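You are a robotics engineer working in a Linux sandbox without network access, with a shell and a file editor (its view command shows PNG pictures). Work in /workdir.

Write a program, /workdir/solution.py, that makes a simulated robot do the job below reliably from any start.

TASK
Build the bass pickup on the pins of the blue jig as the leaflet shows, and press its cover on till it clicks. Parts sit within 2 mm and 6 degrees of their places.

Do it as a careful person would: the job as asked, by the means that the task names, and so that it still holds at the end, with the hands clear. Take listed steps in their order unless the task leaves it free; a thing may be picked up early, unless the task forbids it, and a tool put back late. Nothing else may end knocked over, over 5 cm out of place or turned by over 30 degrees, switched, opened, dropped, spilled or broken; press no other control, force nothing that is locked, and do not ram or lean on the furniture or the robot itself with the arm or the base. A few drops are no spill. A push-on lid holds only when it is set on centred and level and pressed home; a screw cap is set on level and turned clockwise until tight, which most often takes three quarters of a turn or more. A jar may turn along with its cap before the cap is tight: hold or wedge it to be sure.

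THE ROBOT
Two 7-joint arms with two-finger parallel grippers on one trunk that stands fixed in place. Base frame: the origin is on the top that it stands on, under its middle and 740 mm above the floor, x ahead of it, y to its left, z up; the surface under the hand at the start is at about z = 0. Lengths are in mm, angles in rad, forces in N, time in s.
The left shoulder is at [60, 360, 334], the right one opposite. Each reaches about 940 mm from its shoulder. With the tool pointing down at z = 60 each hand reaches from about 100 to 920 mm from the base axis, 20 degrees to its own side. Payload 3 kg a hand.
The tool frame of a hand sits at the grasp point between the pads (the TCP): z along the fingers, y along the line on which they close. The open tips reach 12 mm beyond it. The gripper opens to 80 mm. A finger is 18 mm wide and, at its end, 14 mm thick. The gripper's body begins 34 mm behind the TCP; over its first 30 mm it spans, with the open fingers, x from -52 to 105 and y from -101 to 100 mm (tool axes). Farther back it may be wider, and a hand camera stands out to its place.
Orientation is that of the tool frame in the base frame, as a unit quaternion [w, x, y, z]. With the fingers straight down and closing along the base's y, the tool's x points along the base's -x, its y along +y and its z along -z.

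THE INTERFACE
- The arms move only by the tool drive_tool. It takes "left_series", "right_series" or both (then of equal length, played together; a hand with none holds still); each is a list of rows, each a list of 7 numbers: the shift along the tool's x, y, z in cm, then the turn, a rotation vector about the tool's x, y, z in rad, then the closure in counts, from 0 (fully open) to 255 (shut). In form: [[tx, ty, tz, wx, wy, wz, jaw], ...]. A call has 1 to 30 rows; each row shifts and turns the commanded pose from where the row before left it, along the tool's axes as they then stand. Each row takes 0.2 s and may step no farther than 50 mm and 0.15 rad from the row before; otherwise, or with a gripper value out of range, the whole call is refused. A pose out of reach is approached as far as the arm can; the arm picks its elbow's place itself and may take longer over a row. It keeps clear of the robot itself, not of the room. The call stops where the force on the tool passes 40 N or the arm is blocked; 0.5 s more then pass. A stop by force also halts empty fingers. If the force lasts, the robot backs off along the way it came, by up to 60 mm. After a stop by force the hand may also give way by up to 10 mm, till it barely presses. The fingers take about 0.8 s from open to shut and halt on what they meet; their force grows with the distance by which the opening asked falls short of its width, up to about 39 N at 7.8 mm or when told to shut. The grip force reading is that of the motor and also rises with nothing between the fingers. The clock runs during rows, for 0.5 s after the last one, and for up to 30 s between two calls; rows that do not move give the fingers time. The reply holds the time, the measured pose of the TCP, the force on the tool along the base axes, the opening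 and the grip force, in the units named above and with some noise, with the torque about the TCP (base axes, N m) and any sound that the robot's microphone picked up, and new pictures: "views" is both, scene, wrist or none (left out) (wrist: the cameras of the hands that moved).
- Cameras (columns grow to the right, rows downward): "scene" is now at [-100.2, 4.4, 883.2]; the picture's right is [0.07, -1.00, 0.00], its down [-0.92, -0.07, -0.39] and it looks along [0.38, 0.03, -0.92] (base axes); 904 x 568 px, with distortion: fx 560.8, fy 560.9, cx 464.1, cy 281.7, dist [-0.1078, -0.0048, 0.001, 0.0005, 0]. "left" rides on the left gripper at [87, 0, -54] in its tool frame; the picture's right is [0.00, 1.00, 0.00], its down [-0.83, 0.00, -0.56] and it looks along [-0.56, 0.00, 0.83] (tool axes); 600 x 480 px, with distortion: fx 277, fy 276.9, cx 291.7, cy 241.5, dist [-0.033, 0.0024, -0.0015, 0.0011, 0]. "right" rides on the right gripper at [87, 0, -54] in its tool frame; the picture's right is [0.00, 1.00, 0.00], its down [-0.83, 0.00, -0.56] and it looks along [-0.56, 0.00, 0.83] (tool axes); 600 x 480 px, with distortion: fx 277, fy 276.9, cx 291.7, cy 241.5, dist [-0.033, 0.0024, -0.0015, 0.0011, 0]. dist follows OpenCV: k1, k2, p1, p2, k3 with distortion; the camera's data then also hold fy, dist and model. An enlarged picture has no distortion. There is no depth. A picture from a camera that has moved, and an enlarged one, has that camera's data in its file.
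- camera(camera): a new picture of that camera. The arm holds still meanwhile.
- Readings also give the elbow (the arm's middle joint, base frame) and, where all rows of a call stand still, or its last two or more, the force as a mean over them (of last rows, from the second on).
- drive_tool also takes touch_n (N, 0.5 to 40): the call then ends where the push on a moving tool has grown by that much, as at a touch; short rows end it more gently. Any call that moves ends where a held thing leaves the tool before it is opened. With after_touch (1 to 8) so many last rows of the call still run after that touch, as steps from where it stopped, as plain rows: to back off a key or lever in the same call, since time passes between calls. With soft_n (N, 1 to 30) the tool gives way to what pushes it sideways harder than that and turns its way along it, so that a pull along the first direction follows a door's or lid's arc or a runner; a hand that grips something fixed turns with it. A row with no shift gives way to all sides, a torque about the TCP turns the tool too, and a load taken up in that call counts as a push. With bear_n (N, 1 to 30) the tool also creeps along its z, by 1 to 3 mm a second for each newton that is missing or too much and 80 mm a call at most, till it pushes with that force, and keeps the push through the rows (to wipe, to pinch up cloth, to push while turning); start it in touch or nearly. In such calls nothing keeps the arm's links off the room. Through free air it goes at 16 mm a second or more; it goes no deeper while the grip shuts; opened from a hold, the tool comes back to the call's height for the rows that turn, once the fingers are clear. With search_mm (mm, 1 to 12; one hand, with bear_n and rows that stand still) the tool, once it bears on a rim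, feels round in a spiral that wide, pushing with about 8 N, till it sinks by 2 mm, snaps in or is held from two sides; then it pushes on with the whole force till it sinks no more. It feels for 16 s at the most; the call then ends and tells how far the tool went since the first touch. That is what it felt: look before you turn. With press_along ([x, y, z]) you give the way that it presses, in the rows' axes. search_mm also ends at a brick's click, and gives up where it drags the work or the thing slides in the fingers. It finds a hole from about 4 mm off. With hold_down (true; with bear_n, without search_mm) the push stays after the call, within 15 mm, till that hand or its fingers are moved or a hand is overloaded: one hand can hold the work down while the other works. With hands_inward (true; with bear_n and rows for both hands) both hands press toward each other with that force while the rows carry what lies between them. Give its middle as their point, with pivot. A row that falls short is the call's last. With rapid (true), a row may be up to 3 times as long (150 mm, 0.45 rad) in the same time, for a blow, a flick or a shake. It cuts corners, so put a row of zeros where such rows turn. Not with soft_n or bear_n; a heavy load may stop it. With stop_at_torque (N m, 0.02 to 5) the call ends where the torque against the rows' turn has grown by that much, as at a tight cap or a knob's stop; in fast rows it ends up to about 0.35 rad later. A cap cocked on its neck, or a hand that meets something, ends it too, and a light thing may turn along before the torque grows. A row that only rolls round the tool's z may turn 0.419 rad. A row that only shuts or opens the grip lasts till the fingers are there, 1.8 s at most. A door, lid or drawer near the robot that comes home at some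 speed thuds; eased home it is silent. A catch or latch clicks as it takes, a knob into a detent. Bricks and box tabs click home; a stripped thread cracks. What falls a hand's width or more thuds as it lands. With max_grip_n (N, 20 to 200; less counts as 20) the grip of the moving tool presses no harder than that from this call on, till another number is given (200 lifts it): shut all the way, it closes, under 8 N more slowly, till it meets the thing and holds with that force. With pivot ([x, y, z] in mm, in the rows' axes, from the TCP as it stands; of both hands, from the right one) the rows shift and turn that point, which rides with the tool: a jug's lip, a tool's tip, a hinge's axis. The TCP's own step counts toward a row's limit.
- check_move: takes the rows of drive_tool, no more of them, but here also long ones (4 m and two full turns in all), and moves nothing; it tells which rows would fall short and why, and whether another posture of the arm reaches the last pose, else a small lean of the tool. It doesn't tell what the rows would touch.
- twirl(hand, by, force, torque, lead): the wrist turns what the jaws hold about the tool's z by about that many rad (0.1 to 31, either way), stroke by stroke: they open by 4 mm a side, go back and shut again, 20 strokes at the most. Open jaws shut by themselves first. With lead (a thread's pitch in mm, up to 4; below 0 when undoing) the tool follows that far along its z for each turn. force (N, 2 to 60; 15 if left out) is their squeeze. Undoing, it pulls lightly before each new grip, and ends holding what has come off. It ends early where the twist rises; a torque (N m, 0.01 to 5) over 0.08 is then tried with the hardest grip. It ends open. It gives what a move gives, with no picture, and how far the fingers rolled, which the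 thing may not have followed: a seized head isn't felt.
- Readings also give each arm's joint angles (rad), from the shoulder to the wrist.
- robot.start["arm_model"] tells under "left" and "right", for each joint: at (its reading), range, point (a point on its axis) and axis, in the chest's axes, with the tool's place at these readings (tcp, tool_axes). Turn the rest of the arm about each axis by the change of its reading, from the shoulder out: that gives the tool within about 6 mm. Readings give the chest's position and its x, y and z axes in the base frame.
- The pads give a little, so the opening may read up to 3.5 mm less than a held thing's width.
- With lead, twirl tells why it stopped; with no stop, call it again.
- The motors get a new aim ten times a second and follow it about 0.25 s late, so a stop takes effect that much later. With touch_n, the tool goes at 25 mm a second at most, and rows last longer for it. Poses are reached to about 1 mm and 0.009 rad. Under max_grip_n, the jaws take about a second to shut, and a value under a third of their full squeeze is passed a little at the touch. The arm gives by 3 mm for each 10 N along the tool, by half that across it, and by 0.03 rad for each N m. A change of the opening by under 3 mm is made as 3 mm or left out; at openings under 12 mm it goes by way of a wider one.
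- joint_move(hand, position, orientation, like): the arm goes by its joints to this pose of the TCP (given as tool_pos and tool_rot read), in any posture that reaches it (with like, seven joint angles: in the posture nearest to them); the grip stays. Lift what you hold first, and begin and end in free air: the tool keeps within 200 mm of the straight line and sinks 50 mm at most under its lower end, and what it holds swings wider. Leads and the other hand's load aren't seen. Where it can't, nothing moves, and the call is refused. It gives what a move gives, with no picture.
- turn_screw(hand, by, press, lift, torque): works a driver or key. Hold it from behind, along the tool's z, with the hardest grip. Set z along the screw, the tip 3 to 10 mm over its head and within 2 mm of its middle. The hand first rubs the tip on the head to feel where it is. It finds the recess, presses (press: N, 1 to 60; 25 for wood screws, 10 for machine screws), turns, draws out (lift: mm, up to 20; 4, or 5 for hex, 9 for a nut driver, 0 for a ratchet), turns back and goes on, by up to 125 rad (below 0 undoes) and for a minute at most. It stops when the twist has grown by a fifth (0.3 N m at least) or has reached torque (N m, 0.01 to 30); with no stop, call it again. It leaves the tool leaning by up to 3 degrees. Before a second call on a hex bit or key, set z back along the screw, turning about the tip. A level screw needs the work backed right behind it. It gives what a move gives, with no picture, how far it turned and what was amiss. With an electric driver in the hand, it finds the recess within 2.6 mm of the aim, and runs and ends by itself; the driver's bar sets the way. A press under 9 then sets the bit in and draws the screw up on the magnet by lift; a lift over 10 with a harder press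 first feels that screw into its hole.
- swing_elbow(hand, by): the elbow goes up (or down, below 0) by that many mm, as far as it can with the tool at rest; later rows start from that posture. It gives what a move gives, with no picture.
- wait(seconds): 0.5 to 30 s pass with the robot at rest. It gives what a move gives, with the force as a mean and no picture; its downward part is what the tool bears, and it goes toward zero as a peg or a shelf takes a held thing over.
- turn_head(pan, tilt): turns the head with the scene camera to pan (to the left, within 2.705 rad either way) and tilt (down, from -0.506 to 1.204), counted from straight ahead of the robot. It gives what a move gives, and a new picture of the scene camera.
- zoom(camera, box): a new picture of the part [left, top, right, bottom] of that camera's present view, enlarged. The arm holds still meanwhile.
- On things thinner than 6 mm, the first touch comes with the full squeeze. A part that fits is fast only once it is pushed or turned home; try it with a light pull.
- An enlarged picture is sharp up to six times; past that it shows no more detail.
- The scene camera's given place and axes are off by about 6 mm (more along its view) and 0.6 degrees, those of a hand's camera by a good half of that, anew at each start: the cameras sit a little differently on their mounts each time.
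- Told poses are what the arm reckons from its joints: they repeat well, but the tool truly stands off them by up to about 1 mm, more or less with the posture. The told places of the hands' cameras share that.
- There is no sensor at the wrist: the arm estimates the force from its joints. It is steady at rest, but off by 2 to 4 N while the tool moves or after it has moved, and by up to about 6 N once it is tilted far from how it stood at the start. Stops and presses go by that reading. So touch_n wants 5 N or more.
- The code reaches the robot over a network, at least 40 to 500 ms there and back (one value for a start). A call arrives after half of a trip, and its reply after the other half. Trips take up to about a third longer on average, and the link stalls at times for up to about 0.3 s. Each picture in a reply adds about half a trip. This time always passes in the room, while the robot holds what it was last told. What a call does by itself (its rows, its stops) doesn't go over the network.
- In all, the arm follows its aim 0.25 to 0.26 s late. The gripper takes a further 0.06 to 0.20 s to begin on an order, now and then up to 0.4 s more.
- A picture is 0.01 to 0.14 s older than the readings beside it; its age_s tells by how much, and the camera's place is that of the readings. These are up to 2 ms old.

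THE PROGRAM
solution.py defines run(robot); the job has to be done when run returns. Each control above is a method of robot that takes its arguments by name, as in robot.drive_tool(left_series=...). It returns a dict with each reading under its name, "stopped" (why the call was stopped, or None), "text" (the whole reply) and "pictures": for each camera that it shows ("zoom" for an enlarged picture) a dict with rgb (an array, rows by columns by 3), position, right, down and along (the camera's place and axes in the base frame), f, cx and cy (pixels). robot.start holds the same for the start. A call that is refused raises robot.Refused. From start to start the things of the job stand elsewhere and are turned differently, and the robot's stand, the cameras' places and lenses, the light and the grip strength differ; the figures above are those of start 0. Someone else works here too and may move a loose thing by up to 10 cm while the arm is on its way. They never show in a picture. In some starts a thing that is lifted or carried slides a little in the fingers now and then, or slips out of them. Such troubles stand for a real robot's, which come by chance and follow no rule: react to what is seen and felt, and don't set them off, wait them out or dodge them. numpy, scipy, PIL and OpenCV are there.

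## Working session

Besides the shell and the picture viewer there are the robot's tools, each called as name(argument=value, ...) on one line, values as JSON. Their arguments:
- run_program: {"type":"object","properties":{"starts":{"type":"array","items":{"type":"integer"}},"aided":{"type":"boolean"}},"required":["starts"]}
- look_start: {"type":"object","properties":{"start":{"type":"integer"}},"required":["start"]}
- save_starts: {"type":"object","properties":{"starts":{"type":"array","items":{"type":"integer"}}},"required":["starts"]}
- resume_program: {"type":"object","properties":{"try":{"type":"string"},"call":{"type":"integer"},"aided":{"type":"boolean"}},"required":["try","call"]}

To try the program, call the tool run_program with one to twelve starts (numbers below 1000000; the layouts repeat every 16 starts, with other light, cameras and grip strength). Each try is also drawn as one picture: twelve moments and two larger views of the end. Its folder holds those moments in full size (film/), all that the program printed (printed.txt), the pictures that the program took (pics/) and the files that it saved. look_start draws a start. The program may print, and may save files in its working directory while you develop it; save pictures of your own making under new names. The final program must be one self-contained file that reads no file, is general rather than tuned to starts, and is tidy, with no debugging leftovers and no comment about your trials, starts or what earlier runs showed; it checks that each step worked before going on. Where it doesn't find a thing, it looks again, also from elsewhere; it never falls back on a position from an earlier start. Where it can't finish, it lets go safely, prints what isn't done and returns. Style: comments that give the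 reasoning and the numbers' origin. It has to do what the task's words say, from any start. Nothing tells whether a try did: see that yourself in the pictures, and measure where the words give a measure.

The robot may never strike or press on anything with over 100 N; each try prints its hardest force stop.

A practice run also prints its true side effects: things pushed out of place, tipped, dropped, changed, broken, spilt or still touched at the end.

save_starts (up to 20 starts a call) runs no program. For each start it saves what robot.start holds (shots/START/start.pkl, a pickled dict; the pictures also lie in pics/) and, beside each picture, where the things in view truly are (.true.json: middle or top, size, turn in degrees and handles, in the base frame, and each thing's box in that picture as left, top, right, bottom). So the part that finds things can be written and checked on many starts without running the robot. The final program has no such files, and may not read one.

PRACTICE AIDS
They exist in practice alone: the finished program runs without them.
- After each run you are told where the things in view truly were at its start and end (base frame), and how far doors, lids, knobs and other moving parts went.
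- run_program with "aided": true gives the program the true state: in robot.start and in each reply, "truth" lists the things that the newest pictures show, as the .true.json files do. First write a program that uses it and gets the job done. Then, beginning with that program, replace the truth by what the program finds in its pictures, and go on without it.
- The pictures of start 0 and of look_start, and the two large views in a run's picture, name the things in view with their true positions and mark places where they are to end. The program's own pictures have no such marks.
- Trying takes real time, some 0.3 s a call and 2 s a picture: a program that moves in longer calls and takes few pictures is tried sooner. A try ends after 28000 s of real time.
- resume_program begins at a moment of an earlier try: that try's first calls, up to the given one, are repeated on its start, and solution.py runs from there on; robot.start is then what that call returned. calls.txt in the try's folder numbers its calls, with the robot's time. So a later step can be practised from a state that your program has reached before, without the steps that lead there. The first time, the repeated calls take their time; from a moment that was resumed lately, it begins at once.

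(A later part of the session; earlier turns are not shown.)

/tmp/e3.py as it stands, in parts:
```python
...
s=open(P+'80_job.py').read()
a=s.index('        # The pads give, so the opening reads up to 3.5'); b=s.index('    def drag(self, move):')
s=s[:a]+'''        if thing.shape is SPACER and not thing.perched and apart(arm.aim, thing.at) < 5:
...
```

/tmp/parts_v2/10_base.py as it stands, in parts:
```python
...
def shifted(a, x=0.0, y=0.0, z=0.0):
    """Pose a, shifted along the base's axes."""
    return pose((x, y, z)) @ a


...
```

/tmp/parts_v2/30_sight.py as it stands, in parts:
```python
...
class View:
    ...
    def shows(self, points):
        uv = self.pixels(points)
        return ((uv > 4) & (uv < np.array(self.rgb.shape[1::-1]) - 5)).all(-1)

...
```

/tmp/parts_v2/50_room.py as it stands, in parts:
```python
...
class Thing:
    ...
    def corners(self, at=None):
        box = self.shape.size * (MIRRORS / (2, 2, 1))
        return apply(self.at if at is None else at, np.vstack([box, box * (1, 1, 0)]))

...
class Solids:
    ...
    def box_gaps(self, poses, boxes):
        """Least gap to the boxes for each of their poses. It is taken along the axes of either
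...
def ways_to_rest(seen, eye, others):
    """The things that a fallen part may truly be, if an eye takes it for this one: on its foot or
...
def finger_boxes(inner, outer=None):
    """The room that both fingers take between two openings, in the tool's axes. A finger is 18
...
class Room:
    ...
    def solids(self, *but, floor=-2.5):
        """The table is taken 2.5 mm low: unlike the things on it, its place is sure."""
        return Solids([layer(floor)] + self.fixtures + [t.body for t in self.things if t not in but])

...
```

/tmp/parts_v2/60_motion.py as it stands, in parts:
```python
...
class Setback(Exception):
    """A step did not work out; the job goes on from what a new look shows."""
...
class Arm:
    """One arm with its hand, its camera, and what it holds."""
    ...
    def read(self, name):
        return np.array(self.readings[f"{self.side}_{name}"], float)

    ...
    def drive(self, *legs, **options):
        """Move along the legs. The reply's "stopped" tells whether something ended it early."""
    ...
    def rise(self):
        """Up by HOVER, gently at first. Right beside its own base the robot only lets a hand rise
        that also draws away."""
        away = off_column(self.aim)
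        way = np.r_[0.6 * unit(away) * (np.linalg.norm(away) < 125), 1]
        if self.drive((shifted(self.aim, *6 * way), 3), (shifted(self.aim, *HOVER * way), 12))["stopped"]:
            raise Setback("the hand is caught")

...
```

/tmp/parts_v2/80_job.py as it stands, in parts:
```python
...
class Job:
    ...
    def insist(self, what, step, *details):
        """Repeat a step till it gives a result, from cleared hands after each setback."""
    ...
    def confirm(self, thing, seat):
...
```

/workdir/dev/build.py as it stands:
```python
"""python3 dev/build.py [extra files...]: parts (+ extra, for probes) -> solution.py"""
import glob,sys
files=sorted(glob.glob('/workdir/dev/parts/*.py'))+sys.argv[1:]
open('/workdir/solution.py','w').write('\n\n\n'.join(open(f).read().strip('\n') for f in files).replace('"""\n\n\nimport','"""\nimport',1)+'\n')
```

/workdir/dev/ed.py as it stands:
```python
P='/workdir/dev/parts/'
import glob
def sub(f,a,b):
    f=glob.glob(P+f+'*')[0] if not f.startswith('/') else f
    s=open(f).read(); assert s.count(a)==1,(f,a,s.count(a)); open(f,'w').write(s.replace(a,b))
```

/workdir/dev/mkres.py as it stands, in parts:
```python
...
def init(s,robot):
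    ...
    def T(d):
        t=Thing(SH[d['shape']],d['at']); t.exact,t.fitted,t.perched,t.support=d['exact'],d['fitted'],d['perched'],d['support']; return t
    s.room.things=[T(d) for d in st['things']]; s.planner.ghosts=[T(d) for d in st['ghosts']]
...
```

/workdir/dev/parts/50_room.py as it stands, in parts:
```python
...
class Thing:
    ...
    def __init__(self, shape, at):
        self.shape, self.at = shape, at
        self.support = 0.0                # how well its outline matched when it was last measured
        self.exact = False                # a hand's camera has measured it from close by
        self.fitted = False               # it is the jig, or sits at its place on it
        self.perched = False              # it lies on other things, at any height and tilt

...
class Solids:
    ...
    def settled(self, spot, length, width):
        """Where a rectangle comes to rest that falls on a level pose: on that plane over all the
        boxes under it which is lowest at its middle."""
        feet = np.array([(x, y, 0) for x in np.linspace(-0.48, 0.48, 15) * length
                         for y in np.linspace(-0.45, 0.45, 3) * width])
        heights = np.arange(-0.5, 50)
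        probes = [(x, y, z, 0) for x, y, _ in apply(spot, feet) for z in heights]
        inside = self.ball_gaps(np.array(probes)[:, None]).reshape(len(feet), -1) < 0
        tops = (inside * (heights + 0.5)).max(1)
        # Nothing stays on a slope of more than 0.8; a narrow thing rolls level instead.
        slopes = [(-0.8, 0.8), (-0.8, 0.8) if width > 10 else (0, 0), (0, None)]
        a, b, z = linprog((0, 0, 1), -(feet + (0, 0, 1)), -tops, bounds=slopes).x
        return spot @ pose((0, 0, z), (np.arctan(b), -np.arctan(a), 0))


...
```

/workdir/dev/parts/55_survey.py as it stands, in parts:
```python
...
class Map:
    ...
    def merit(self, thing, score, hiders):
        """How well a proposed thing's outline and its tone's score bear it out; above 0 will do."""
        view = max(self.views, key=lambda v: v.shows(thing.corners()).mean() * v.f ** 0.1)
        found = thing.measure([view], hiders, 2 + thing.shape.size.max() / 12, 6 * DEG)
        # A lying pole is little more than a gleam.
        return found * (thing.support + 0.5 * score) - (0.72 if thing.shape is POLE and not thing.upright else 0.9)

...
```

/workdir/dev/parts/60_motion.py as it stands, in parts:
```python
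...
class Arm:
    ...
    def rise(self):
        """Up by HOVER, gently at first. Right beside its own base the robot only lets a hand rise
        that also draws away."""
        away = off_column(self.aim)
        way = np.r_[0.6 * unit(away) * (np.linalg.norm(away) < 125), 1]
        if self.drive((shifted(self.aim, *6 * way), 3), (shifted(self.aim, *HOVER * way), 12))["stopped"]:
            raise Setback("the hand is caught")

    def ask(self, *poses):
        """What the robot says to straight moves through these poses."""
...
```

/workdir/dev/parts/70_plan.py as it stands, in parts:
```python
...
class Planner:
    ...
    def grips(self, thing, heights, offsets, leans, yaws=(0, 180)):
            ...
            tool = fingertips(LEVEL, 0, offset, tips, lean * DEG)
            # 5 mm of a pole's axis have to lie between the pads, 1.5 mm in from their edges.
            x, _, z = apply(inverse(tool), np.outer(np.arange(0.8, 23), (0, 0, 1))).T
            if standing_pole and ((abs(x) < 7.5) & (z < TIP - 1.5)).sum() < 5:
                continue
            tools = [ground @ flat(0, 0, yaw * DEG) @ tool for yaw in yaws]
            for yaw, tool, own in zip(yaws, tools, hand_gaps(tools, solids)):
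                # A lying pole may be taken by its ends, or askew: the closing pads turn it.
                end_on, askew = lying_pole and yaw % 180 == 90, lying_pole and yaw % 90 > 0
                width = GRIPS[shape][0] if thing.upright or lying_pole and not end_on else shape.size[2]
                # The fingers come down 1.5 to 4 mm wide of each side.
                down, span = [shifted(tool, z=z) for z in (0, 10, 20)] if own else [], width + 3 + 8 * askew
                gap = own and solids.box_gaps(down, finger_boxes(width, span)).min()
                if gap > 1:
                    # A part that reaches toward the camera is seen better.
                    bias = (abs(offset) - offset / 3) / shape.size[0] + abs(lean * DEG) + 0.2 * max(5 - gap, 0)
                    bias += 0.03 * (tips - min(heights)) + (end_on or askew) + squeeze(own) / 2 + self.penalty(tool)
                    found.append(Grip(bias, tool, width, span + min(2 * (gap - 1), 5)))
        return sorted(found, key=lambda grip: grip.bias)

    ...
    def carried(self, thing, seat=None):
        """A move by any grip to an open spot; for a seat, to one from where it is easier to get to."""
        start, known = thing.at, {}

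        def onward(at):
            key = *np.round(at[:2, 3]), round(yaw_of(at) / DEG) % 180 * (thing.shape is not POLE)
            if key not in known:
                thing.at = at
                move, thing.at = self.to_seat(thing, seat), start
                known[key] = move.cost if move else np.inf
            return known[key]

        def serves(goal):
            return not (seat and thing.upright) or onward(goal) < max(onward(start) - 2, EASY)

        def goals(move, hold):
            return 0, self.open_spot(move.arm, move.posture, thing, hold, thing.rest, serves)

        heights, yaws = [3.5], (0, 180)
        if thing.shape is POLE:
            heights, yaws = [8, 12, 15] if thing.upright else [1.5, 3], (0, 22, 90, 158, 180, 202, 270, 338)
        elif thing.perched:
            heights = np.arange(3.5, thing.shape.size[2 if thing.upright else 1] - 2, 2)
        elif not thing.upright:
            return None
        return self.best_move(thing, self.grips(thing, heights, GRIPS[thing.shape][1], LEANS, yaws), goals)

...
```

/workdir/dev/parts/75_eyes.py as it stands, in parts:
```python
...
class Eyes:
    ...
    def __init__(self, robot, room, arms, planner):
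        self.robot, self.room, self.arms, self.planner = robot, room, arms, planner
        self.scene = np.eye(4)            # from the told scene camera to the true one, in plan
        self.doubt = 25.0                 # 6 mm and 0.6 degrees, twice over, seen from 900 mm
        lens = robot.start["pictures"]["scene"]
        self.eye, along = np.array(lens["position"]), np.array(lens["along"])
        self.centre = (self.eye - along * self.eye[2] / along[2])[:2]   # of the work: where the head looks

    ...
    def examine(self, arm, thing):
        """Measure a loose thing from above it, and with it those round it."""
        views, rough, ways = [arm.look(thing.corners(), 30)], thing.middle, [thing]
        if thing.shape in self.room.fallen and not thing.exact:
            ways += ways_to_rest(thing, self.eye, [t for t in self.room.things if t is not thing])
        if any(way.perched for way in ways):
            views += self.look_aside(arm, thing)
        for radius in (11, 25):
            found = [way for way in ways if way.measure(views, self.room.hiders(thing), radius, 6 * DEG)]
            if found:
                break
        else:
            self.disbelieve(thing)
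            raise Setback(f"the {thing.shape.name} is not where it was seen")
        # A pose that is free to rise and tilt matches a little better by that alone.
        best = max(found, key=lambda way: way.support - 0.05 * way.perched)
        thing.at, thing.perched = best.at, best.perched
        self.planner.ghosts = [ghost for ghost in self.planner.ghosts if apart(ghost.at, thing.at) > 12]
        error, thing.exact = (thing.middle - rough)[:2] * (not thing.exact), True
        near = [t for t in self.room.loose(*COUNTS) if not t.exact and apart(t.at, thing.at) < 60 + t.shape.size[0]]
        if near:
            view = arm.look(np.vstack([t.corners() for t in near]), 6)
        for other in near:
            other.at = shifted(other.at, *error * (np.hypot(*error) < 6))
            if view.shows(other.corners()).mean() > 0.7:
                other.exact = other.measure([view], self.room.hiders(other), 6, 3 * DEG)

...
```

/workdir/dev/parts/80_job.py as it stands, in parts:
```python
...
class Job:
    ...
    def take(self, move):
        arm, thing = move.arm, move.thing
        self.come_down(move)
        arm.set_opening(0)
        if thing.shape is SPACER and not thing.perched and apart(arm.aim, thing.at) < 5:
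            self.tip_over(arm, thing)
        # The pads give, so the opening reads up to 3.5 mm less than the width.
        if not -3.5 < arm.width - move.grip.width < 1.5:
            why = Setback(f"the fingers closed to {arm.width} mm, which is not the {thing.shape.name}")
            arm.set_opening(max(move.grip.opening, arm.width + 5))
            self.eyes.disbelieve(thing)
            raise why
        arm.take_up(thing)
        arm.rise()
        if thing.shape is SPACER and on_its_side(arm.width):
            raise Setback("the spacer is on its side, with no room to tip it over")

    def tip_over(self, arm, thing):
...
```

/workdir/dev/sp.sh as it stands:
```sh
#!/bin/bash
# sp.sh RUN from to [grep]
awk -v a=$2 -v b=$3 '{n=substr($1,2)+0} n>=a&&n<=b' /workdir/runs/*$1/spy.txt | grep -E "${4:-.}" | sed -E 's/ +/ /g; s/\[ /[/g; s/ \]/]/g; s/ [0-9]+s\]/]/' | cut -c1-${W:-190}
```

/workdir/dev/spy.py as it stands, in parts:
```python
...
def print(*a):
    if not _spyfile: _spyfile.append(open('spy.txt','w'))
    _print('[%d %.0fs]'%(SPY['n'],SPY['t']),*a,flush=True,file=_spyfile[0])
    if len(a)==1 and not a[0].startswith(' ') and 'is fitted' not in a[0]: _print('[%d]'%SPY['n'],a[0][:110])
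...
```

```bash
cd /workdir; python3 - <<'E'
exec(open('/workdir/dev/ed.py').read())
sub('50',"""        self.support = 0.0                # how well""","""        self.eye = None                   # from where it was found
        self.support = 0.0                # how well""")
sub('50',"slopes = [(-0.8, 0.8), (-0.8, 0.8) if width > 10 else (0, 0), (0, None)]","slopes = [(-0.8, 0.8) if span > 10 else (0, 0) for span in (length, width)] + [(0, None)]")
sub('55',"""        view = max(self.views, key=lambda v: v.shows(thing.corners()).mean() * v.f ** 0.1)
""","""        thing.eye, view = self.eye, max(self.views, key=lambda v: v.shows(thing.corners()).mean() * v.f ** 0.1)
""")
sub('75',"""        self.eye, along = np.array(lens["position"]), np.array(lens["along"])
        self.centre = (self.eye - along * self.eye[2] / along[2])[:2]   # of the work: where the head looks""",
"""        eye, along = np.array(lens["position"]), np.array(lens["along"])
        self.centre = (eye - along * eye[2] / along[2])[:2]   # of the work: where the head looks""")
sub('75',"ways_to_rest(thing, self.eye, [","ways_to_rest(thing, thing.eye, [")
sub('70',"""                down, span = [shifted(tool, z=z) for z in (0, 10, 20)] if own else [], width + 3 + 8 * askew
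                gap = own and solids.box_gaps(down, finger_boxes(width, span)).min()
""","""                down, span = [shifted(tool, z=z) for z in (0, 10, 20)] if own else [], width + 3 + 8 * askew
                # Over its axis, only a lying pole's flat ends give a hold.
                holds = end_on or not lying_pole or tips < width / 2
                gap = own and holds and solids.box_gaps(down, finger_boxes(width, span)).min()
""")
sub('70',"""            heights, yaws = [8, 12, 15] if thing.upright else [1.5, 3], (0, 22, 90, 158, 180, 202, 270, 338)
""","""            # At 5.5 mm the fingertips clear the jig's tabs.
            heights, yaws = [8, 12, 15] if thing.upright else [1.5, 3, 5.5], (0, 22, 90, 158, 180, 202, 270, 338)
""")
sub('60',"""            raise Setback("the hand is caught")
""","""            raise Setback("the hand is caught")
        return True
""")
sub('80',"""                raise
        arm.rise()
        return self.confirm(thing, seat)
""","""                raise
        self.insist("lifting the hand", arm.rise)
        return self.confirm(thing, seat)
""")
sub('/workdir/dev/mkres.py',"t.support=d['exact'],d['fitted'],d['perched'],d['support']; return t","t.support=d['exact'],d['fitted'],d['perched'],d['support']; t.eye=np.array(st['start']['pictures']['scene']['position']); return t")
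E
grep -n "\.eye\b" dev/parts/75* dev/parts/80* dev/parts/70*; python3 dev/build.py;  (OMP_NUM_THREADS=1 timeout 280 python3 dev/s10.py 0 80 > /tmp/a.txt 2>&1 &  OMP_NUM_THREADS=1 timeout 280 python3 dev/s10.py 80 160 > /tmp/b.txt 2>&1; wait); cat /tmp/a.txt /tmp/b.txt | grep -v " ok "; ls runs/055_start117/*.pkl runs/055_start118/*.pkl
```

```text
dev/parts/75_eyes.py:17:        self.scene = np.eye(4)            # from the told scene camera to the true one, in plan
dev/parts/75_eyes.py:29:            view.pose, view.eye, view.fingers = CAMERA, CAMERA[:3, 3], ()
dev/parts/75_eyes.py:69:            arm.travel(PARKED + np.eye(7)[6] * turn)
dev/parts/75_eyes.py:163:            ways += ways_to_rest(thing, thing.eye, [t for t in self.room.things if t is not thing])
27 gap 0 at [-83.  24.] yaw 40 STUCK 1s
37 gap 0 at [-13.  47.] yaw 9 STUCK 0s
38 gap 3 at [-40. -50.] yaw 12 STUCK 1s
68 gap 1 at [-84. -29.] yaw 149 OTHER carry w57 lean -0 2s
100 gap 3 at [34. 56.] yaw 119 OTHER carry w57 lean -0 2s
110 gap 3 at [-29. -53.] yaw 30 STUCK 0s
117 gap 2 at [-28. -52.] yaw 155 OTHER carry w57 lean -0 2s
124 gap 6 at [  2. -56.] yaw 149 STUCK 1s
132 gap 9 at [-74.  59.] yaw 151 STUCK 0s
runs/055_start117/log.pkl
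runs/055_start117/survey164.pkl
runs/055_start117/survey421.pkl
runs/055_start117/survey436.pkl
runs/055_start118/log.pkl
runs/055_start118/survey168.pkl
runs/055_start118/survey279.pkl
runs/055_start118/survey304.pkl
runs/055_start118/survey431.pkl
runs/055_start118/survey497.pkl
runs/055_start118/survey575.pkl
runs/055_start118/survey611.pkl
runs/055_start118/survey65.pkl
runs/055_start118/survey675.pkl
runs/055_start118/survey769.pkl
runs/055_start118/survey805.pkl
runs/055_start118/survey968.pkl
```

```bash
cd /workdir; python3 - <<'E'
exec(open('/workdir/dev/ed.py').read())
sub('70',"end_on, askew = lying_pole and yaw % 180 == 90, lying_pole and yaw % 90 > 0","end_on, askew = lying_pole and 45 < yaw % 180 < 135, lying_pole and yaw % 90 > 0")
sub('70',"(end_on or askew) + squeeze","end_on + askew + squeeze")
sub('70',"""            heights, yaws = [8, 12, 15] if thing.upright else [1.5, 3, 5.5], (0, 22, 90, 158, 180, 202, 270, 338)
""","""            heights = [8, 12, 15] if thing.upright else [1.5, 3, 5.5]
            yaws = [yaw + askew for yaw in (0, 90, 180, 270) for askew in (0, 22, -22)]
""")
E
python3 dev/build.py;  (OMP_NUM_THREADS=1 timeout 400 python3 dev/s10.py 0 80 > /tmp/a.txt 2>&1 &  OMP_NUM_THREADS=1 timeout 400 python3 dev/s10.py 80 160 > /tmp/b.txt 2>&1; wait); cat /tmp/a.txt /tmp/b.txt | grep -v " ok "; cat /tmp/a.txt /tmp/b.txt | awk '{print $(NF-3), $(NF-1)}' | sort | uniq -c
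```

```text
27 gap 0 at [-83.  24.] yaw 40 STUCK 1s
37 gap 0 at [-13.  47.] yaw 9 STUCK 1s
38 gap 3 at [-40. -50.] yaw 12 STUCK 1s
100 gap 3 at [34. 56.] yaw 119 OTHER carry w57 lean -0 2s
132 gap 9 at [-74.  59.] yaw 151 STUCK 1s
     46 w24 -0
      2 w24 15
      1 w24 55
      1 w57 -0
     56 w9 -0
      5 w9 15
      1 w9 30
      1 w9 45
     43 w9 51
      4 yaw STUCK
```

```bash
cd /workdir; python3 dev/mkres.py 055_start117:421 055_start118:575; cat > /tmp/fake.py <<'E'
_rise=Arm.rise; _faked=[]
def rise(s):
    if not _faked and any(f.name=='insert' for f in traceback.extract_stack()) and not s.held:
        _faked.append(1); s.drive((shifted(s.aim,z=6),3)); raise Setback("FAKE the hand is caught")
    return _rise(s)
Arm.rise=rise
E
python3 dev/build.py dev/spy.py /tmp/res.py /tmp/fake.py; grep -n "^ *42[0-3] " runs/055_start117/calls.txt; grep -n "^ *57[4-7] " runs/055_start118/calls.txt
```

```text
420:420 597.5 s joint_move
421:421 598.6 s wait
422:422 598.7 s zoom
423:423 599.0 s zoom
574:574 902.0 s joint_move
575:575 903.1 s wait
576:576 903.3 s zoom
577:577 903.5 s zoom
```

resume_program(try="055_start117", call=421, aided=true)

```text
start 117: the program ran to its end; ended at 725 s after 87 calls; force stops 0; side effects: none; picture: runs/056_start117/film.png
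truly, at the start (base frame, mm): brass baseplate middle [286.0, 204.0, 7.0], turned -80.0 degrees; ceramic bar magnet middle [385.0, -306.0, 4.0], turned -134.0 degrees; maple spacer middle [415.0, -144.0, 4.0], turned -88.0 degrees; wound coil middle [395.0, 207.0, 7.0], turned 134.0 degrees; maple spacer middle [457.0, -216.0, 4.0], turned -70.0 degrees; wound coil middle [143.0, -42.0, 7.0], turned 177.0 degrees; steel pole piece middle [258.0, -79.0, 12.0], turned -39.0 degrees; steel pole piece middle [205.0, -325.0, 12.0], turned 107.0 degrees; steel pole piece middle [260.0, -22.0, 12.0], turned -117.0 degrees; steel pole piece middle [155.0, -127.0, 12.0], turned -67.0 degrees; steel pole piece middle [217.0, -7.0, 12.0], turned -31.0 degrees; steel pole piece middle [474.0, -57.0, 12.0], turned 134.0 degrees; steel pole piece middle [359.0, -167.0, 12.0], turned 2.0 degrees; steel pole piece middle [479.0, -85.0, 12.0], turned -35.0 degrees; cream pickup cover middle [442.0, 62.0, 12.0], turned 154.0 degrees; bass pickup leaflet middle [625.0, 0.0, 133.0], turned -92.0 degrees
truly, at the end (base frame, mm): brass baseplate middle [340.0, -7.0, 27.0], turned -90.0 degrees; wound coil middle [353.0, -8.0, 37.0], turned 90.0 degrees; maple spacer middle [319.0, -8.0, 26.0], turned -90.0 degrees; wound coil middle [329.0, -8.0, 37.0], turned 90.0 degrees; steel pole piece middle [353.0, -17.0, 37.0], turned -40.0 degrees; steel pole piece middle [329.0, 20.0, 37.0], turned 29.0 degrees; steel pole piece middle [353.0, -36.0, 37.0], turned -49.0 degrees; steel pole piece middle [328.0, 1.0, 37.0], turned -75.0 degrees; steel pole piece middle [353.0, 20.0, 37.0], turned 57.0 degrees; steel pole piece middle [353.0, 1.0, 37.0], turned 48.0 degrees; steel pole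 piece middle [329.0, -36.0, 37.0], turned 76.0 degrees; steel pole piece middle [329.0, -18.0, 37.0], turned -103.0 degrees; cream pickup cover middle [442.0, 62.0, 12.0], turned 154.0 degrees; ukulele neck leaflet middle [627.0, 448.0, 133.0], turned -90.0 degrees
[439] fitting the pole: the fingers closed to 0.0 mm, which is not the pole
[494] lifting the hand: FAKE the hand is caught
[505] not done: DEV enough, and the steps after it
```

```bash
cd /workdir; W=220 dev/sp.sh 056_start117 0 600 | grep -v route
```

```text
[426] FIND {'block': 1, 'cover': 1, 'pole': 1} -> bl(254,-188|63) co(442,62|72) poL(312,81|75) 2.4s
[426] PERCHED []
[426] PLAN pole [312. 81.] LYING carry right lean 15 yaw 89 open 27.2 cost 3.1 to [250. -74.] q [1.13 0.47 -0.05 2.18 -0.14 0.73 -0.36] 2.2s
[431] fit examine pole pic 431 sup 0.55 d [-0.01 0.02 -0.37 3. 0.01 -0.] at [304.02 74.95 4.77 4.26 89.99 0.45]
[431] fit examine pole pic 431 sup 0.40 d [0.22 0.11 -0.02 -0.01 0.05 0.] at [305.38 73.08 -0.02 -0.01 0.05 -0.81]
[431] fit examine pole pic 431 sup 0.55 d [-0.03 0.03 -0.4 2.98 0.01 -0.] at [304.02 74.97 4.73 -178.42 89.99 177.79]
[432] PLAN pole [316. 74.] LYING carry right lean 51 yaw 108 open 35.9 cost 4.9 to [244. -4.] q [1.18 0.74 0.06 1.76 -0.53 1.45 -0.35] 0.9s
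[437] drive {'touch_n': 8} off [-0.01 0.13 0.73 -0.13 -0.04 0.04] F [-0.5 -2.4 -0.9] T [-0.03 -0.07 0.16] z 19.6
[439] fitting the pole: the fingers closed to 0.0 mm, which is not the pole
[448] FIND {'block': 1, 'cover': 1, 'pole': 1} -> bl(254,-188|64) co(442,62|72) poL(305,94|74) 1.7s
[448] PERCHED []
[448] PLAN pole [305. 94.] LYING carry right lean 51 yaw 163 open 17.2 cost 4.0 to [244. -64.] q [1.67 0.57 -0.36 2.21 -1.07 0.83 -0.58] 0.2s
[454] fit examine pole pic 454 sup 0.91 d [-0.21 -0.57 0.2 -2.09 -0.01 0.] at [315.84 90.85 4.8 0.22 89.97 165.54]
[454] fit examine pole pic 454 sup 0.44 d [0.17 0.18 0.06 0. -0.01 0.] at [310.91 91.68 0.06 0. -0.01 163.23]
[454] fit examine pole pic 454 sup 0.91 d [-0.19 -0.61 0.16 -2.16 -0.01 0.] at [315.85 90.86 4.89 2.17 89.99 167.56]
[455] fit examine cover pic 455 sup 0.88 d [2.55 0.33 2.02 -0.1 0.23 -0.28] at [441.88 62.38 0.46 -0.08 -0.05 153.78]
[455] PLAN pole [304. 94.] LYING carry right lean 51 yaw 165 open 17.4 cost 3.0 to [244. -64.] q [1.54 0.54 -0.23 2.22 -1.17 0.86 -0.54] 0.2s
[460] drive {'touch_n': 8} off [0.17 -0.31 0.12 -0.02 0.25 -0.23] F [-1.2 -1.2 1.5] T [0.08 0.17 -0.02] z 15.8
[461] took pole w 8.2 hold [5.56 0.32 24.2 179.98 -38.75 -179.76]
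[467] drive {'touch_n': 8} off [-0.52 0.12 -0.19 0.09 -0.16 0.29] F [0. -1.3 3.8] T [0.03 0.12 0.07] z 23.5
[469] PLAN pole [245. -65.] seat left lean -0 yaw -113 open 17.4 cost 0.9 to [328. 20.] q [1.16 0.3 0. 2.51 -0. 0.33 -0.81] 1.1s
[478] fit examine pole pic 478 sup 0.72 d [0.39 0.28 0.27 0.01 0.01 -0.] at [243.28 -64.08 0.27 0.01 0.01 -0.]
[478] fit examine pole pic 478 sup 0.72 d [0.39 0.28 0.27 0.01 0.01 -0.] at [243.28 -64.08 0.27 0.01 0.01 -0.]
[478] fit examine pole pic 478 sup 0.19 d [-0. -0.25 0.07 2.04 -0. 0.] at [236.58 -67.03 4.7 1.12 90. -24.92]
[479] fit examine block pic 479 sup 0.93 d [0.52 0.3 0.11 -0.15 -0.14 0.33] at [251.93 -192.56 -0.59 0.07 -0.21 90.12]
[479] PLAN pole [243. -64.] seat left lean -0 yaw -112 open 17.4 cost 0.3 to [328. 20.] q [1.16 0.29 0. 2.51 -0. 0.33 -0.8] 1.1s
[484] drive {'touch_n': 8} off [-0.25 0.23 0.57 0.06 -0.1 0.12] F [0.5 -1.2 0.9] T [0.14 -0.11 -0.07] z 28.7
[485] took pole w 8.2 hold [0.33 -0.1 28.53 -179.93 0.08 67.67]
[489] fit check_hold pole pic 489 sup 0.98 d [0.27 0.26 0.19 0.05 0.15 0.] at [328.2 20.87 73.86 0.07 -0.04 22.59]
[490] fit check_base coil pic 490 sup 0.97 d [0.38 0.07 0.33 -0.01 -0.01 0.1] at [328.6 -7.74 30.2 -0.01 -0.01 90.66]
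[491] drive {'touch_n': 12} off [-0.02 0.13 0.24 -0.04 0.08 0.22] F [-0.1 -0.8 0.4] T [0. 0.11 0.1] z 75.3
[492] drive {'touch_n': 12} off [-0.15 0.16 0.09 -0.04 0.08 0.22] F [0.2 -0.6 0.7] T [-0.07 0.08 -0.07] z 62.2
[494] lifting the hand: FAKE the hand is caught
[504] fit check_base coil pic 504 sup 0.93 d [0.47 -1.07 -0.48 -0.37 -0.08 -0.14] at [328.66 -8.26 29.72 -0.37 -0.08 90.52]
[505] fit check_seat pole pic 505 sup 0.99 d [-0.06 0.07 0.36 -0.34 -0.27 -0.] at [328.36 20.19 25.11 -0.71 -0.35 90.53]
[505] SEAT pole True [-0.06 0.07 0.36 -0.34 -0.27 -0.]
[505] the pole is fitted
[505] not done: DEV enough, and the steps after it
```

resume_program(try="055_start118", call=575, aided=true)

```text
start 118: the program ran to its end; ended at 1105 s after 116 calls; force stops 1, the hardest at 40 N; side effects: none; picture: runs/057_start118/film.png
truly, at the start (base frame, mm): brass baseplate middle [384.0, -269.0, 7.0], turned 97.0 degrees; ceramic bar magnet middle [159.0, -475.0, 4.0], turned 180.0 degrees; maple spacer middle [338.0, -562.0, 4.0], turned -81.0 degrees; wound coil middle [246.0, -198.0, 7.0], turned 74.0 degrees; maple spacer middle [405.0, -602.0, 4.0], turned -120.0 degrees; wound coil middle [460.0, -435.0, 7.0], turned -6.0 degrees; steel pole piece middle [217.0, -733.0, 12.0], turned 131.0 degrees; steel pole piece middle [462.0, -392.0, 12.0], turned -20.0 degrees; steel pole piece middle [491.0, -522.0, 12.0], turned -156.0 degrees; steel pole piece middle [216.0, -697.0, 12.0], turned 124.0 degrees; steel pole piece middle [149.0, -413.0, 12.0], turned -144.0 degrees; steel pole piece middle [539.0, -664.0, 12.0], turned 141.0 degrees; steel pole piece middle [282.0, -398.0, 12.0], turned -158.0 degrees; steel pole piece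 middle [239.0, -434.0, 12.0], turned -170.0 degrees; cream pickup cover middle [476.0, -203.0, 12.0], turned -91.0 degrees; ukulele neck leaflet middle [627.0, 48.0, 133.0], turned -90.0 degrees
truly, at the end (base frame, mm): brass baseplate middle [340.0, -407.0, 27.0], turned 90.0 degrees; maple spacer middle [362.0, -408.0, 26.0], turned -90.0 degrees; wound coil middle [353.0, -407.0, 37.0], turned -89.0 degrees; maple spacer middle [319.0, -407.0, 26.0], turned 90.0 degrees; wound coil middle [329.0, -407.0, 37.0], turned -90.0 degrees; steel pole piece middle [353.0, -435.0, 37.0], turned -59.0 degrees; steel pole piece middle [352.0, -417.0, 37.0], turned 91.0 degrees; steel pole piece middle [268.0, -15.0, 12.0], turned -52.0 degrees; steel pole piece middle [352.0, -378.0, 37.0], turned -109.0 degrees; steel pole piece middle [352.0, -398.0, 37.0], turned 131.0 degrees; steel pole piece middle [316.0, -64.0, 12.0], turned 50.0 degrees; cream pickup cover middle [488.0, -107.0, 12.0], turned -91.0 degrees; bass pickup leaflet middle [625.0, -403.0, 133.0], turned -88.0 degrees; polish spray middle [575.0, 428.0, 51.0], turned -90.0 degrees; wax tin middle [490.0, 343.0, 20.0], turned -90.0 degrees; lemon oil middle [575.0, 338.0, 38.0], turned -90.0 degrees
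[610] fitting the pole: the hand is caught
[673] lifting the hand: FAKE the hand is caught
[688] not done: DEV enough, and the steps after it
```

```bash
cd /workdir; W=240 dev/sp.sh 057_start118 0 640; grep -l "40 N" runs/*/spy.txt | wc -l; ls runs/*/spy.txt | wc -l; grep -H "40 N" runs/0[345]*/spy.txt | sed -E 's/the force on the tool passed its limit at 40 N \(the readings are from after the stop\); the commanded pose is now the measured one//' | cut -c1-200
```

```text
[580] FIND {'block': 1, 'cover': 1, 'pole': 5} -> co(486,-105|100) po(314,-62|80) 1.6s
[593] FIND {'pole': 1} -> po(211,-650|89) 0.3s
[593] PERCHED []
[595] PLAN pole [149. -414.] carry right lean 65 yaw -31 open 17.4 cost 4.8 to [268. -112.] q [-0.54 0.27 0. 2.84 0. 1.17 0.] 3.3s
[600] fit examine pole pic 600 sup 0.90 d [0.06 0.19 0.33 0. -0.02 0.] at [149.18 -413.38 1.19 -0.01 -0.03 0.]
[602] PLAN pole [149. -413.] carry right lean 65 yaw -31 open 17.4 cost 4.3 to [268. -112.] q [-0.54 0.27 -0. 2.84 0. 1.17 -0.] 4.1s
[602] route right [-0.27 0.27 -0.23 2.84 0.07 1.17 -0.06] -> [-0.54 0.27 -0. 2.84 0. 1.17 -0.]
[608] drive {'touch_n': 8} off [0.3 -0.63 1.16 0.04 0.11 0.23] F [-2.7 3.5 1.5] T [-0.17 -0.42 0.34] z 29.2
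[609] took pole w 7.9 hold [-23.9 0.73 15.26 132.31 51.2 125.02]
[610] drive_tool right stopped in row 4 (right hand): the arm was blocked (arm near the robot's body); the commanded pose is now the measured one F [-2.0, 3.1, 3.6] w 7.9
[610] fitting the pole: the hand is caught
[611] route right [-0.27 0.3 -0.23 2.77 0.07 1.22 -0.07] -> [-0.53 0.15 -0.01 2.8 -0. 1.32 0.] [0.64 0.25 -0.09 2.35 0.52 1.61 0.27] [0.59 0.51 -0.02 2.3 0.53 1.43 0.18]
[617] drive {'touch_n': 8} off [1.28 -0.57 -0.77 -0.02 0.29 0.] F [-2.5 2.8 6.1] T [-0.05 -0.39 0.37] z 28.9
[619] route right [0.59 0.51 -0.03 2.3 0.54 1.43 0.18] -> [0.64 0.25 -0.09 2.35 0.52 1.61 0.26] [0. -0.5 0. 2.3 0. 1.34 0.]
[627] FIND {'block': 1, 'cover': 1, 'pole': 5} -> co(486,-105|100) po(314,-62|80) po(266,-112|77) 1.7s
[627] PERCHED []
[627] PLAN pole [211. -650.] carry right lean -0 yaw -112 open 12.6 cost 2.9 to [268. -16.] q [-1.09 0.07 -0. 2.93 0. 0.14 0.87] 9.3s
[635] fit examine pole pic 632 sup 0.27 d [0.03 0.08 0.22 0.01 -0.01 -0.] at [215.77 -653.01 0.32 0. 0.01 -0.]
[635] fit examine pole pic 632 sup 0.30 d [-0.21 0.23 -0.33 0.02 -0.01 0.] at [216.46 -653.93 -0.33 0.02 -0.01 0.]
[635] fit examine pole pic 632 sup 0.77 d [0.06 -0.07 -0.05 0.4 -0.38 0.] at [220.16 -640.91 13.95 0.4 -0.38 -0.]
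[635] fit examine pole pic 632 sup 0.77 d [0.26 0.48 -0.06 0.37 -0.41 0.] at [220.17 -640.94 13.94 0.37 -0.41 -0.]
[635] fit examine pole pic 632 sup 0.05 d [0.04 1.86 -0.26 7.61 -0. 0.] at [193.55 -661.01 4.66 13.45 90. 29.84]
[635] fit examine pole pic 632 sup 0.27 d [-3.34 5.21 25.43 -37.72 -9.72 34.36] at [216.01 -651.18 23.49 -0.62 42.08 64.94]
[635] fit examine pole pic 632 sup 0.42 d [0.02 -0.52 19.89 -39.2 -9.96 34.74] at [214.85 -654.93 19.95 -2.61 41.55 64.95]
[635] PLAN pole [220. -641.] carry right lean -0 yaw -112 open 17.4 cost 1.4 to [268. -16.] q [-1.05 0.03 -0. 2.95 0. 0.16 0.91] 11.3s
[640] drive {'touch_n': 8} off [0.14 -0.02 0.14 -0.06 0.1 -0.04] F [0.8 -3.1 2.2] T [0.32 -0.03 0.06] z 33.8
18
128
runs/032_start64/spy.txt:[260 356s]    drive_tool right stopped in row 2 (right hand):  F [0.4, 0.0, 3.2] w 7.9
runs/032_start73/spy.txt:[196 348s]    drive_tool left stopped in row 2 (left hand):  F [0.1, 1.0, 3.6] w 8.0
runs/036_start70/spy.txt:[404 670s]    joint_move right stopped (right hand):  F [-7.7, -2.0, 2.6] w 8.2
runs/036_start70/spy.txt:[404 670s] fitting the pole: the arm was stopped on its way: stopped (right hand): 
runs/036_start76/spy.txt:[121 176s]    joint_move right stopped (right hand):  F [4.8, -6.9, 3.6] w 5.5
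runs/036_start76/spy.txt:[121 176s] fitting the spacer: the arm was stopped on its way: stopped (right hand): 
runs/036_start76/spy.txt:[122 176s]    drive_tool right stopped in row 1 (right hand):  F [0.9, -0.3, -1.3] w 5.5
runs/036_start76/spy.txt:[249 360s]    drive_tool right stopped in row 2 (right hand):  F [1.6, 1.4, 1.2] w 8.2
runs/043_start9/spy.txt:[369 501s]    drive_tool left stopped in row 2 (left hand):  F [-0.3, -0.1, 0.9] w 7.9
runs/044_start100/spy.txt:[186 262s]    drive_tool left stopped in row 6 (left hand):  F [-0.2, 0.9, 0.6] w 0.0
runs/044_start106/spy.txt:[237 361s]    drive_tool left stopped in row 7 (left hand):  F [-1.0, -1.0, 3.3] w 0.0
runs/044_start106/spy.txt:[305 465s]    drive_tool left stopped in row 8 (left hand):  F [1.7, -0.6, -0.3] w 0.0
runs/044_start106/spy.txt:[403 620s]    drive_tool left stopped in row 10 (left hand):  F [1.1, -0.4, 0.3] w 0.0
runs/044_start5/spy.txt:[279 399s]    drive_tool left stopped in row 1 (left hand):  F [-0.4, -1.1, 4.1] w 7.8
runs/044_start97/spy.txt:[173 251s]    drive_tool right stopped in row 9 (right hand):  F [0.0, -2.3, -1.0] w 0.0
runs/044_start97/spy.txt:[204 297s]    drive_tool right stopped in row 6 (right hand):  F [-0.4, -2.7, -3.1] w 3.2
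runs/044_start97/spy.txt:[238 348s]    drive_tool right stopped in row 10 (right hand):  F [1.2, -0.6, 0.9] w 0.0
runs/044_start97/spy.txt:[374 546s]    drive_tool right stopped in row 10 (right hand):  F [-0.3, -2.1, 2.2] w 0.0
runs/044_start97/spy.txt:[407 594s]    drive_tool right stopped in row 6 (right hand):  F [-0.1, -1.1, -2.5] w 1.8
runs/044_start97/spy.txt:[437 640s]    drive_tool right stopped in row 10 (right hand):  F [0.4, -1.7, -0.3] w 0.0
runs/046_start106/spy.txt:[124 232s]    drive_tool left stopped in row 1 (left hand):  F [-0.1, -1.6, 0.1] w 11.1
runs/046_start97/spy.txt:[75 121s]    drive_tool left stopped in row 1 (left hand):  F [-0.2, -0.2, 0.1] w 11.0
runs/051_start103/spy.txt:[181 375s]    drive_tool left stopped in row 5 (left hand):  F [0.6, 1.0, 2.4] w 0.0
runs/052_start108/spy.txt:[198 311s]    drive_tool right stopped in row 5 (right hand):  F [-0.6, -1.8, 3.7] w 0.2
runs/052_start108/spy.txt:[224 354s]    drive_tool right stopped in row 6 (right hand):  F [-0.3, -0.4, 0.5] w 0.0
runs/055_start118/spy.txt:[422 646s]    drive_tool right stopped in row 2 (right hand):  F [0.8, -1.6, 0.7] w 7.9
runs/055_start121/spy.txt:[606 1082s]    drive_tool left stopped in row 2 (left hand):  F [1.1, 0.3, 5.0] w 7.9
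runs/055_start124/spy.txt:[1052 1909s]    drive_tool left stopped in row 3 (left hand):  F [0.9, 1.4, 1.1] w 62.7
```

```bash
cd /workdir; python3 dev/build.py; wc -l solution.py; awk '{ if (length($0)>116) print FILENAME": "FNR": "length($0) }' solution.py; python3 -m pyflakes solution.py 2>&1 | head; python3 -c "
import ast,re,collections
s=open('solution.py').read(); t=ast.parse(s)
names=[n.name for n in ast.walk(t) if isinstance(n,(ast.FunctionDef,ast.ClassDef))]+[x.id for n in t.body if isinstance(n,ast.Assign) for y in n.targets for x in ast.walk(y) if isinstance(x,ast.Name)]+[a.asname or a.name for n in t.body if isinstance(n,(ast.Import,ast.ImportFrom)) for a in n.names]
print([n for n in names if len(re.findall(r'\b'+n+r'\b',s))<2])
"; grep -niE "dev|debug|start [0-9]|trial|todo|open\(|truth|pickle" solution.py; diff dev/final_v2.py solution.py; cat dev/parts/00* dev/parts/10*
```

```text
1970 solution.py
python3.13: No module named pyflakes
[]
502a503
>         self.eye = None                   # from where it was found
607c608
<         slopes = [(-0.8, 0.8), (-0.8, 0.8) if width > 10 else (0, 0), (0, None)]
---
>         slopes = [(-0.8, 0.8) if span > 10 else (0, 0) for span in (length, width)] + [(0, None)]
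783c784
<         view = max(self.views, key=lambda v: v.shows(thing.corners()).mean() * v.f ** 0.1)
---
>         thing.eye, view = self.eye, max(self.views, key=lambda v: v.shows(thing.corners()).mean() * v.f ** 0.1)
951a953
>         return True
1156a1159
> EASY = 2.0                                # the most that an easy grip costs; a leaning one costs 1 more
1217c1220
<                 end_on, askew = lying_pole and yaw % 180 == 90, lying_pole and yaw % 90 > 0
---
>                 end_on, askew = lying_pole and 45 < yaw % 180 < 135, lying_pole and yaw % 90 > 0
1221c1224,1226
<                 gap = own and not (end_on and offset) and solids.box_gaps(down, finger_boxes(width, span)).min()
---
>                 # Over its axis, only a lying pole's flat ends give a hold.
>                 holds = end_on or not lying_pole or tips < width / 2
>                 gap = own and holds and solids.box_gaps(down, finger_boxes(width, span)).min()
1225c1230
<                     bias += 0.03 * (tips - min(heights)) + (end_on or askew) + squeeze(own) / 2 + self.penalty(tool)
---
>                     bias += 0.03 * (tips - min(heights)) + end_on + askew + squeeze(own) / 2 + self.penalty(tool)
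1281,1282c1286,1288
<     def open_spot(self, arm, posture, thing, hold, rest):
<         """A pose for a held thing, resting as given on an open spot that this arm reaches; or None."""
---
>     def open_spot(self, arm, posture, thing, hold, rest, serves=lambda goal: True):
>         """A pose for a held thing that serves, resting as given on an open spot that this arm
>         reaches; or None."""
1290c1296
<         for spot in self.spots[order[room[order] > 20]][:36:3]:
---
>         for spot in self.spots[order[room[order] > 20]][:90:3]:
1302,1303c1308,1310
<             if ways:
<                 return min(ways, key=lambda way: way[0])[1]
---
>             for _, goal in sorted(ways, key=lambda way: way[0]):
>                 if serves(goal):
>                     return goal
1306,1307c1313,1327
<     def carried(self, thing, _=None):
<         """A move by any grip to an open spot."""
---
>     def carried(self, thing, seat=None):
>         """A move by any grip to an open spot; for a seat, to one from where it is easier to get to."""
>         start, known = thing.at, {}
> 
>         def onward(at):
>             key = *np.round(at[:2, 3]), round(yaw_of(at) / DEG) % 180 * (thing.shape is not POLE)
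>             if key not in known:
>                 thing.at = at
>                 move, thing.at = self.to_seat(thing, seat), start
>                 known[key] = move.cost if move else np.inf
>             return known[key]
> 
>         def serves(goal):
>             return not (seat and thing.upright) or onward(goal) < max(onward(start) - 2, EASY)
> 
1309c1329
<             return 0, self.open_spot(move.arm, move.posture, thing, hold, thing.rest)
---
>             return 0, self.open_spot(move.arm, move.posture, thing, hold, thing.rest, serves)
1313c1333,1335
<             heights, yaws = [8, 12, 15] if thing.upright else [1.5, 3], (0, 22, 90, 158, 180, 202, 270, 338)
---
>             # At 5.5 mm the fingertips clear the jig's tabs.
>             heights = [8, 12, 15] if thing.upright else [1.5, 3, 5.5]
>             yaws = [yaw + askew for yaw in (0, 90, 180, 270) for askew in (0, 22, -22)]
1406c1428
<             # An easy grip costs 1 or 2, a leaning one 1 more. A dear one is weighed against detours.
---
>             # A dear move is weighed against detours.
1410c1432
<                 move = all(cost > 2 + detour for cost, _ in moves) and way(thing, seat)
---
>                 move = all(cost > EASY + detour for cost, _ in moves) and way(thing, seat)
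1443,1444c1465,1466
<         self.eye, along = np.array(lens["position"]), np.array(lens["along"])
<         self.centre = (self.eye - along * self.eye[2] / along[2])[:2]   # of the work: where the head looks
---
>         eye, along = np.array(lens["position"]), np.array(lens["along"])
>         self.centre = (eye - along * eye[2] / along[2])[:2]   # of the work: where the head looks
1586c1608
<             ways += ways_to_rest(thing, self.eye, [t for t in self.room.things if t is not thing])
---
>             ways += ways_to_rest(thing, thing.eye, [t for t in self.room.things if t is not thing])
1912c1934
<         arm.rise()
---
>         self.insist("lifting the hand", arm.rise)
"""Builds the bass pickup on the pins of the blue jig, in the leaflet's order: the baseplate, two
spacers, the magnet, two coils, eight pole pieces, and the cover, pressed on till it clicks.

The scene camera finds the parts by their tones and outlines. The seats have under 1 mm of play, so
each part is then measured by a hand's camera: on the table, in the fingers in the same view as its
seat, and once more after it is let go. A part that no upright grip reaches is first carried,
dragged or stood up to where one does. After any setback the hands are cleared, the table is looked
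over again, and the step is repeated from what shows then.
"""
import contextlib
import itertools
from collections import namedtuple

import cv2
import numpy as np
from scipy.optimize import least_squares, linprog
from scipy.sparse.csgraph import dijkstra
from scipy.spatial.transform import Rotation

# ---------------------------------------------------------------- poses
# A pose is a 4 x 4 matrix in the base frame, lengths in mm.
DEG = np.pi / 180
SIDES = (-1, 1)
inverse = np.linalg.inv


def pose(xyz=(0, 0, 0), turn=(0, 0, 0)):
    """The pose with this place and this rotation vector."""
    out = np.eye(4)
    out[:3, :3] = Rotation.from_rotvec(turn).as_matrix()
    out[:3, 3] = xyz
    return out


def flat(x, y, yaw=0.0, z=0.0):
    """The pose of a thing that stands level."""
    return pose((x, y, z), (0, 0, yaw))


def apply(a, points):
    return np.asarray(points, float) @ a[:3, :3].T + a[:3, 3]


def between(a, b):
    """Shift and rotation vector from pose a to pose b, in a's axes."""
    step = inverse(a) @ b
    return np.r_[step[:3, 3], Rotation.from_matrix(step[:3, :3]).as_rotvec()]


def moved(a, step):
    """The reverse of between()."""
    return a @ pose(step[:3], step[3:])


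def shifted(a, x=0.0, y=0.0, z=0.0):
    """Pose a, shifted along the base's axes."""
    return pose((x, y, z)) @ a


def blend(a, b, share):
    return moved(a, between(a, b) * share)


def yaw_of(a):
    return np.arctan2(a[1, 0], a[0, 0])


def level(a):
    """Pose a without its tilt."""
    return flat(*a[:2, 3], yaw_of(a), a[2, 3])


def apart(a, b):
    """Distance of two poses in plan."""
    return np.hypot(*(a[:2, 3] - b[:2, 3]))


def unit(v):
    return v / np.maximum(np.linalg.norm(v, axis=-1, keepdims=True), 1e-9)


def wrap(angle, period=2 * np.pi):
    return (angle + period / 2) % period - period / 2


def spin(axis, angles):
    """A stack of rotation matrices about y (axis 1) or z (axis 2)."""
    i, j = (axis + 1) % 3, (axis + 2) % 3
    out = np.zeros(np.shape(angles) + (3, 3))
    out[..., axis, axis] = 1
    out[..., i, i] = out[..., j, j] = np.cos(angles)
    out[..., j, i] = np.sin(angles)
    out[..., i, j] = -np.sin(angles)
    return out


def hand_pose(xyz, yaw, lean=0.0):
    """The tool pointing down. At yaw 0 its camera is on the robot's side; a lean above 0
    lifts the camera, one below 0 lowers it."""
    return pose(xyz, (0, 0, yaw)) @ pose(turn=(0, np.pi + lean, 0))
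```

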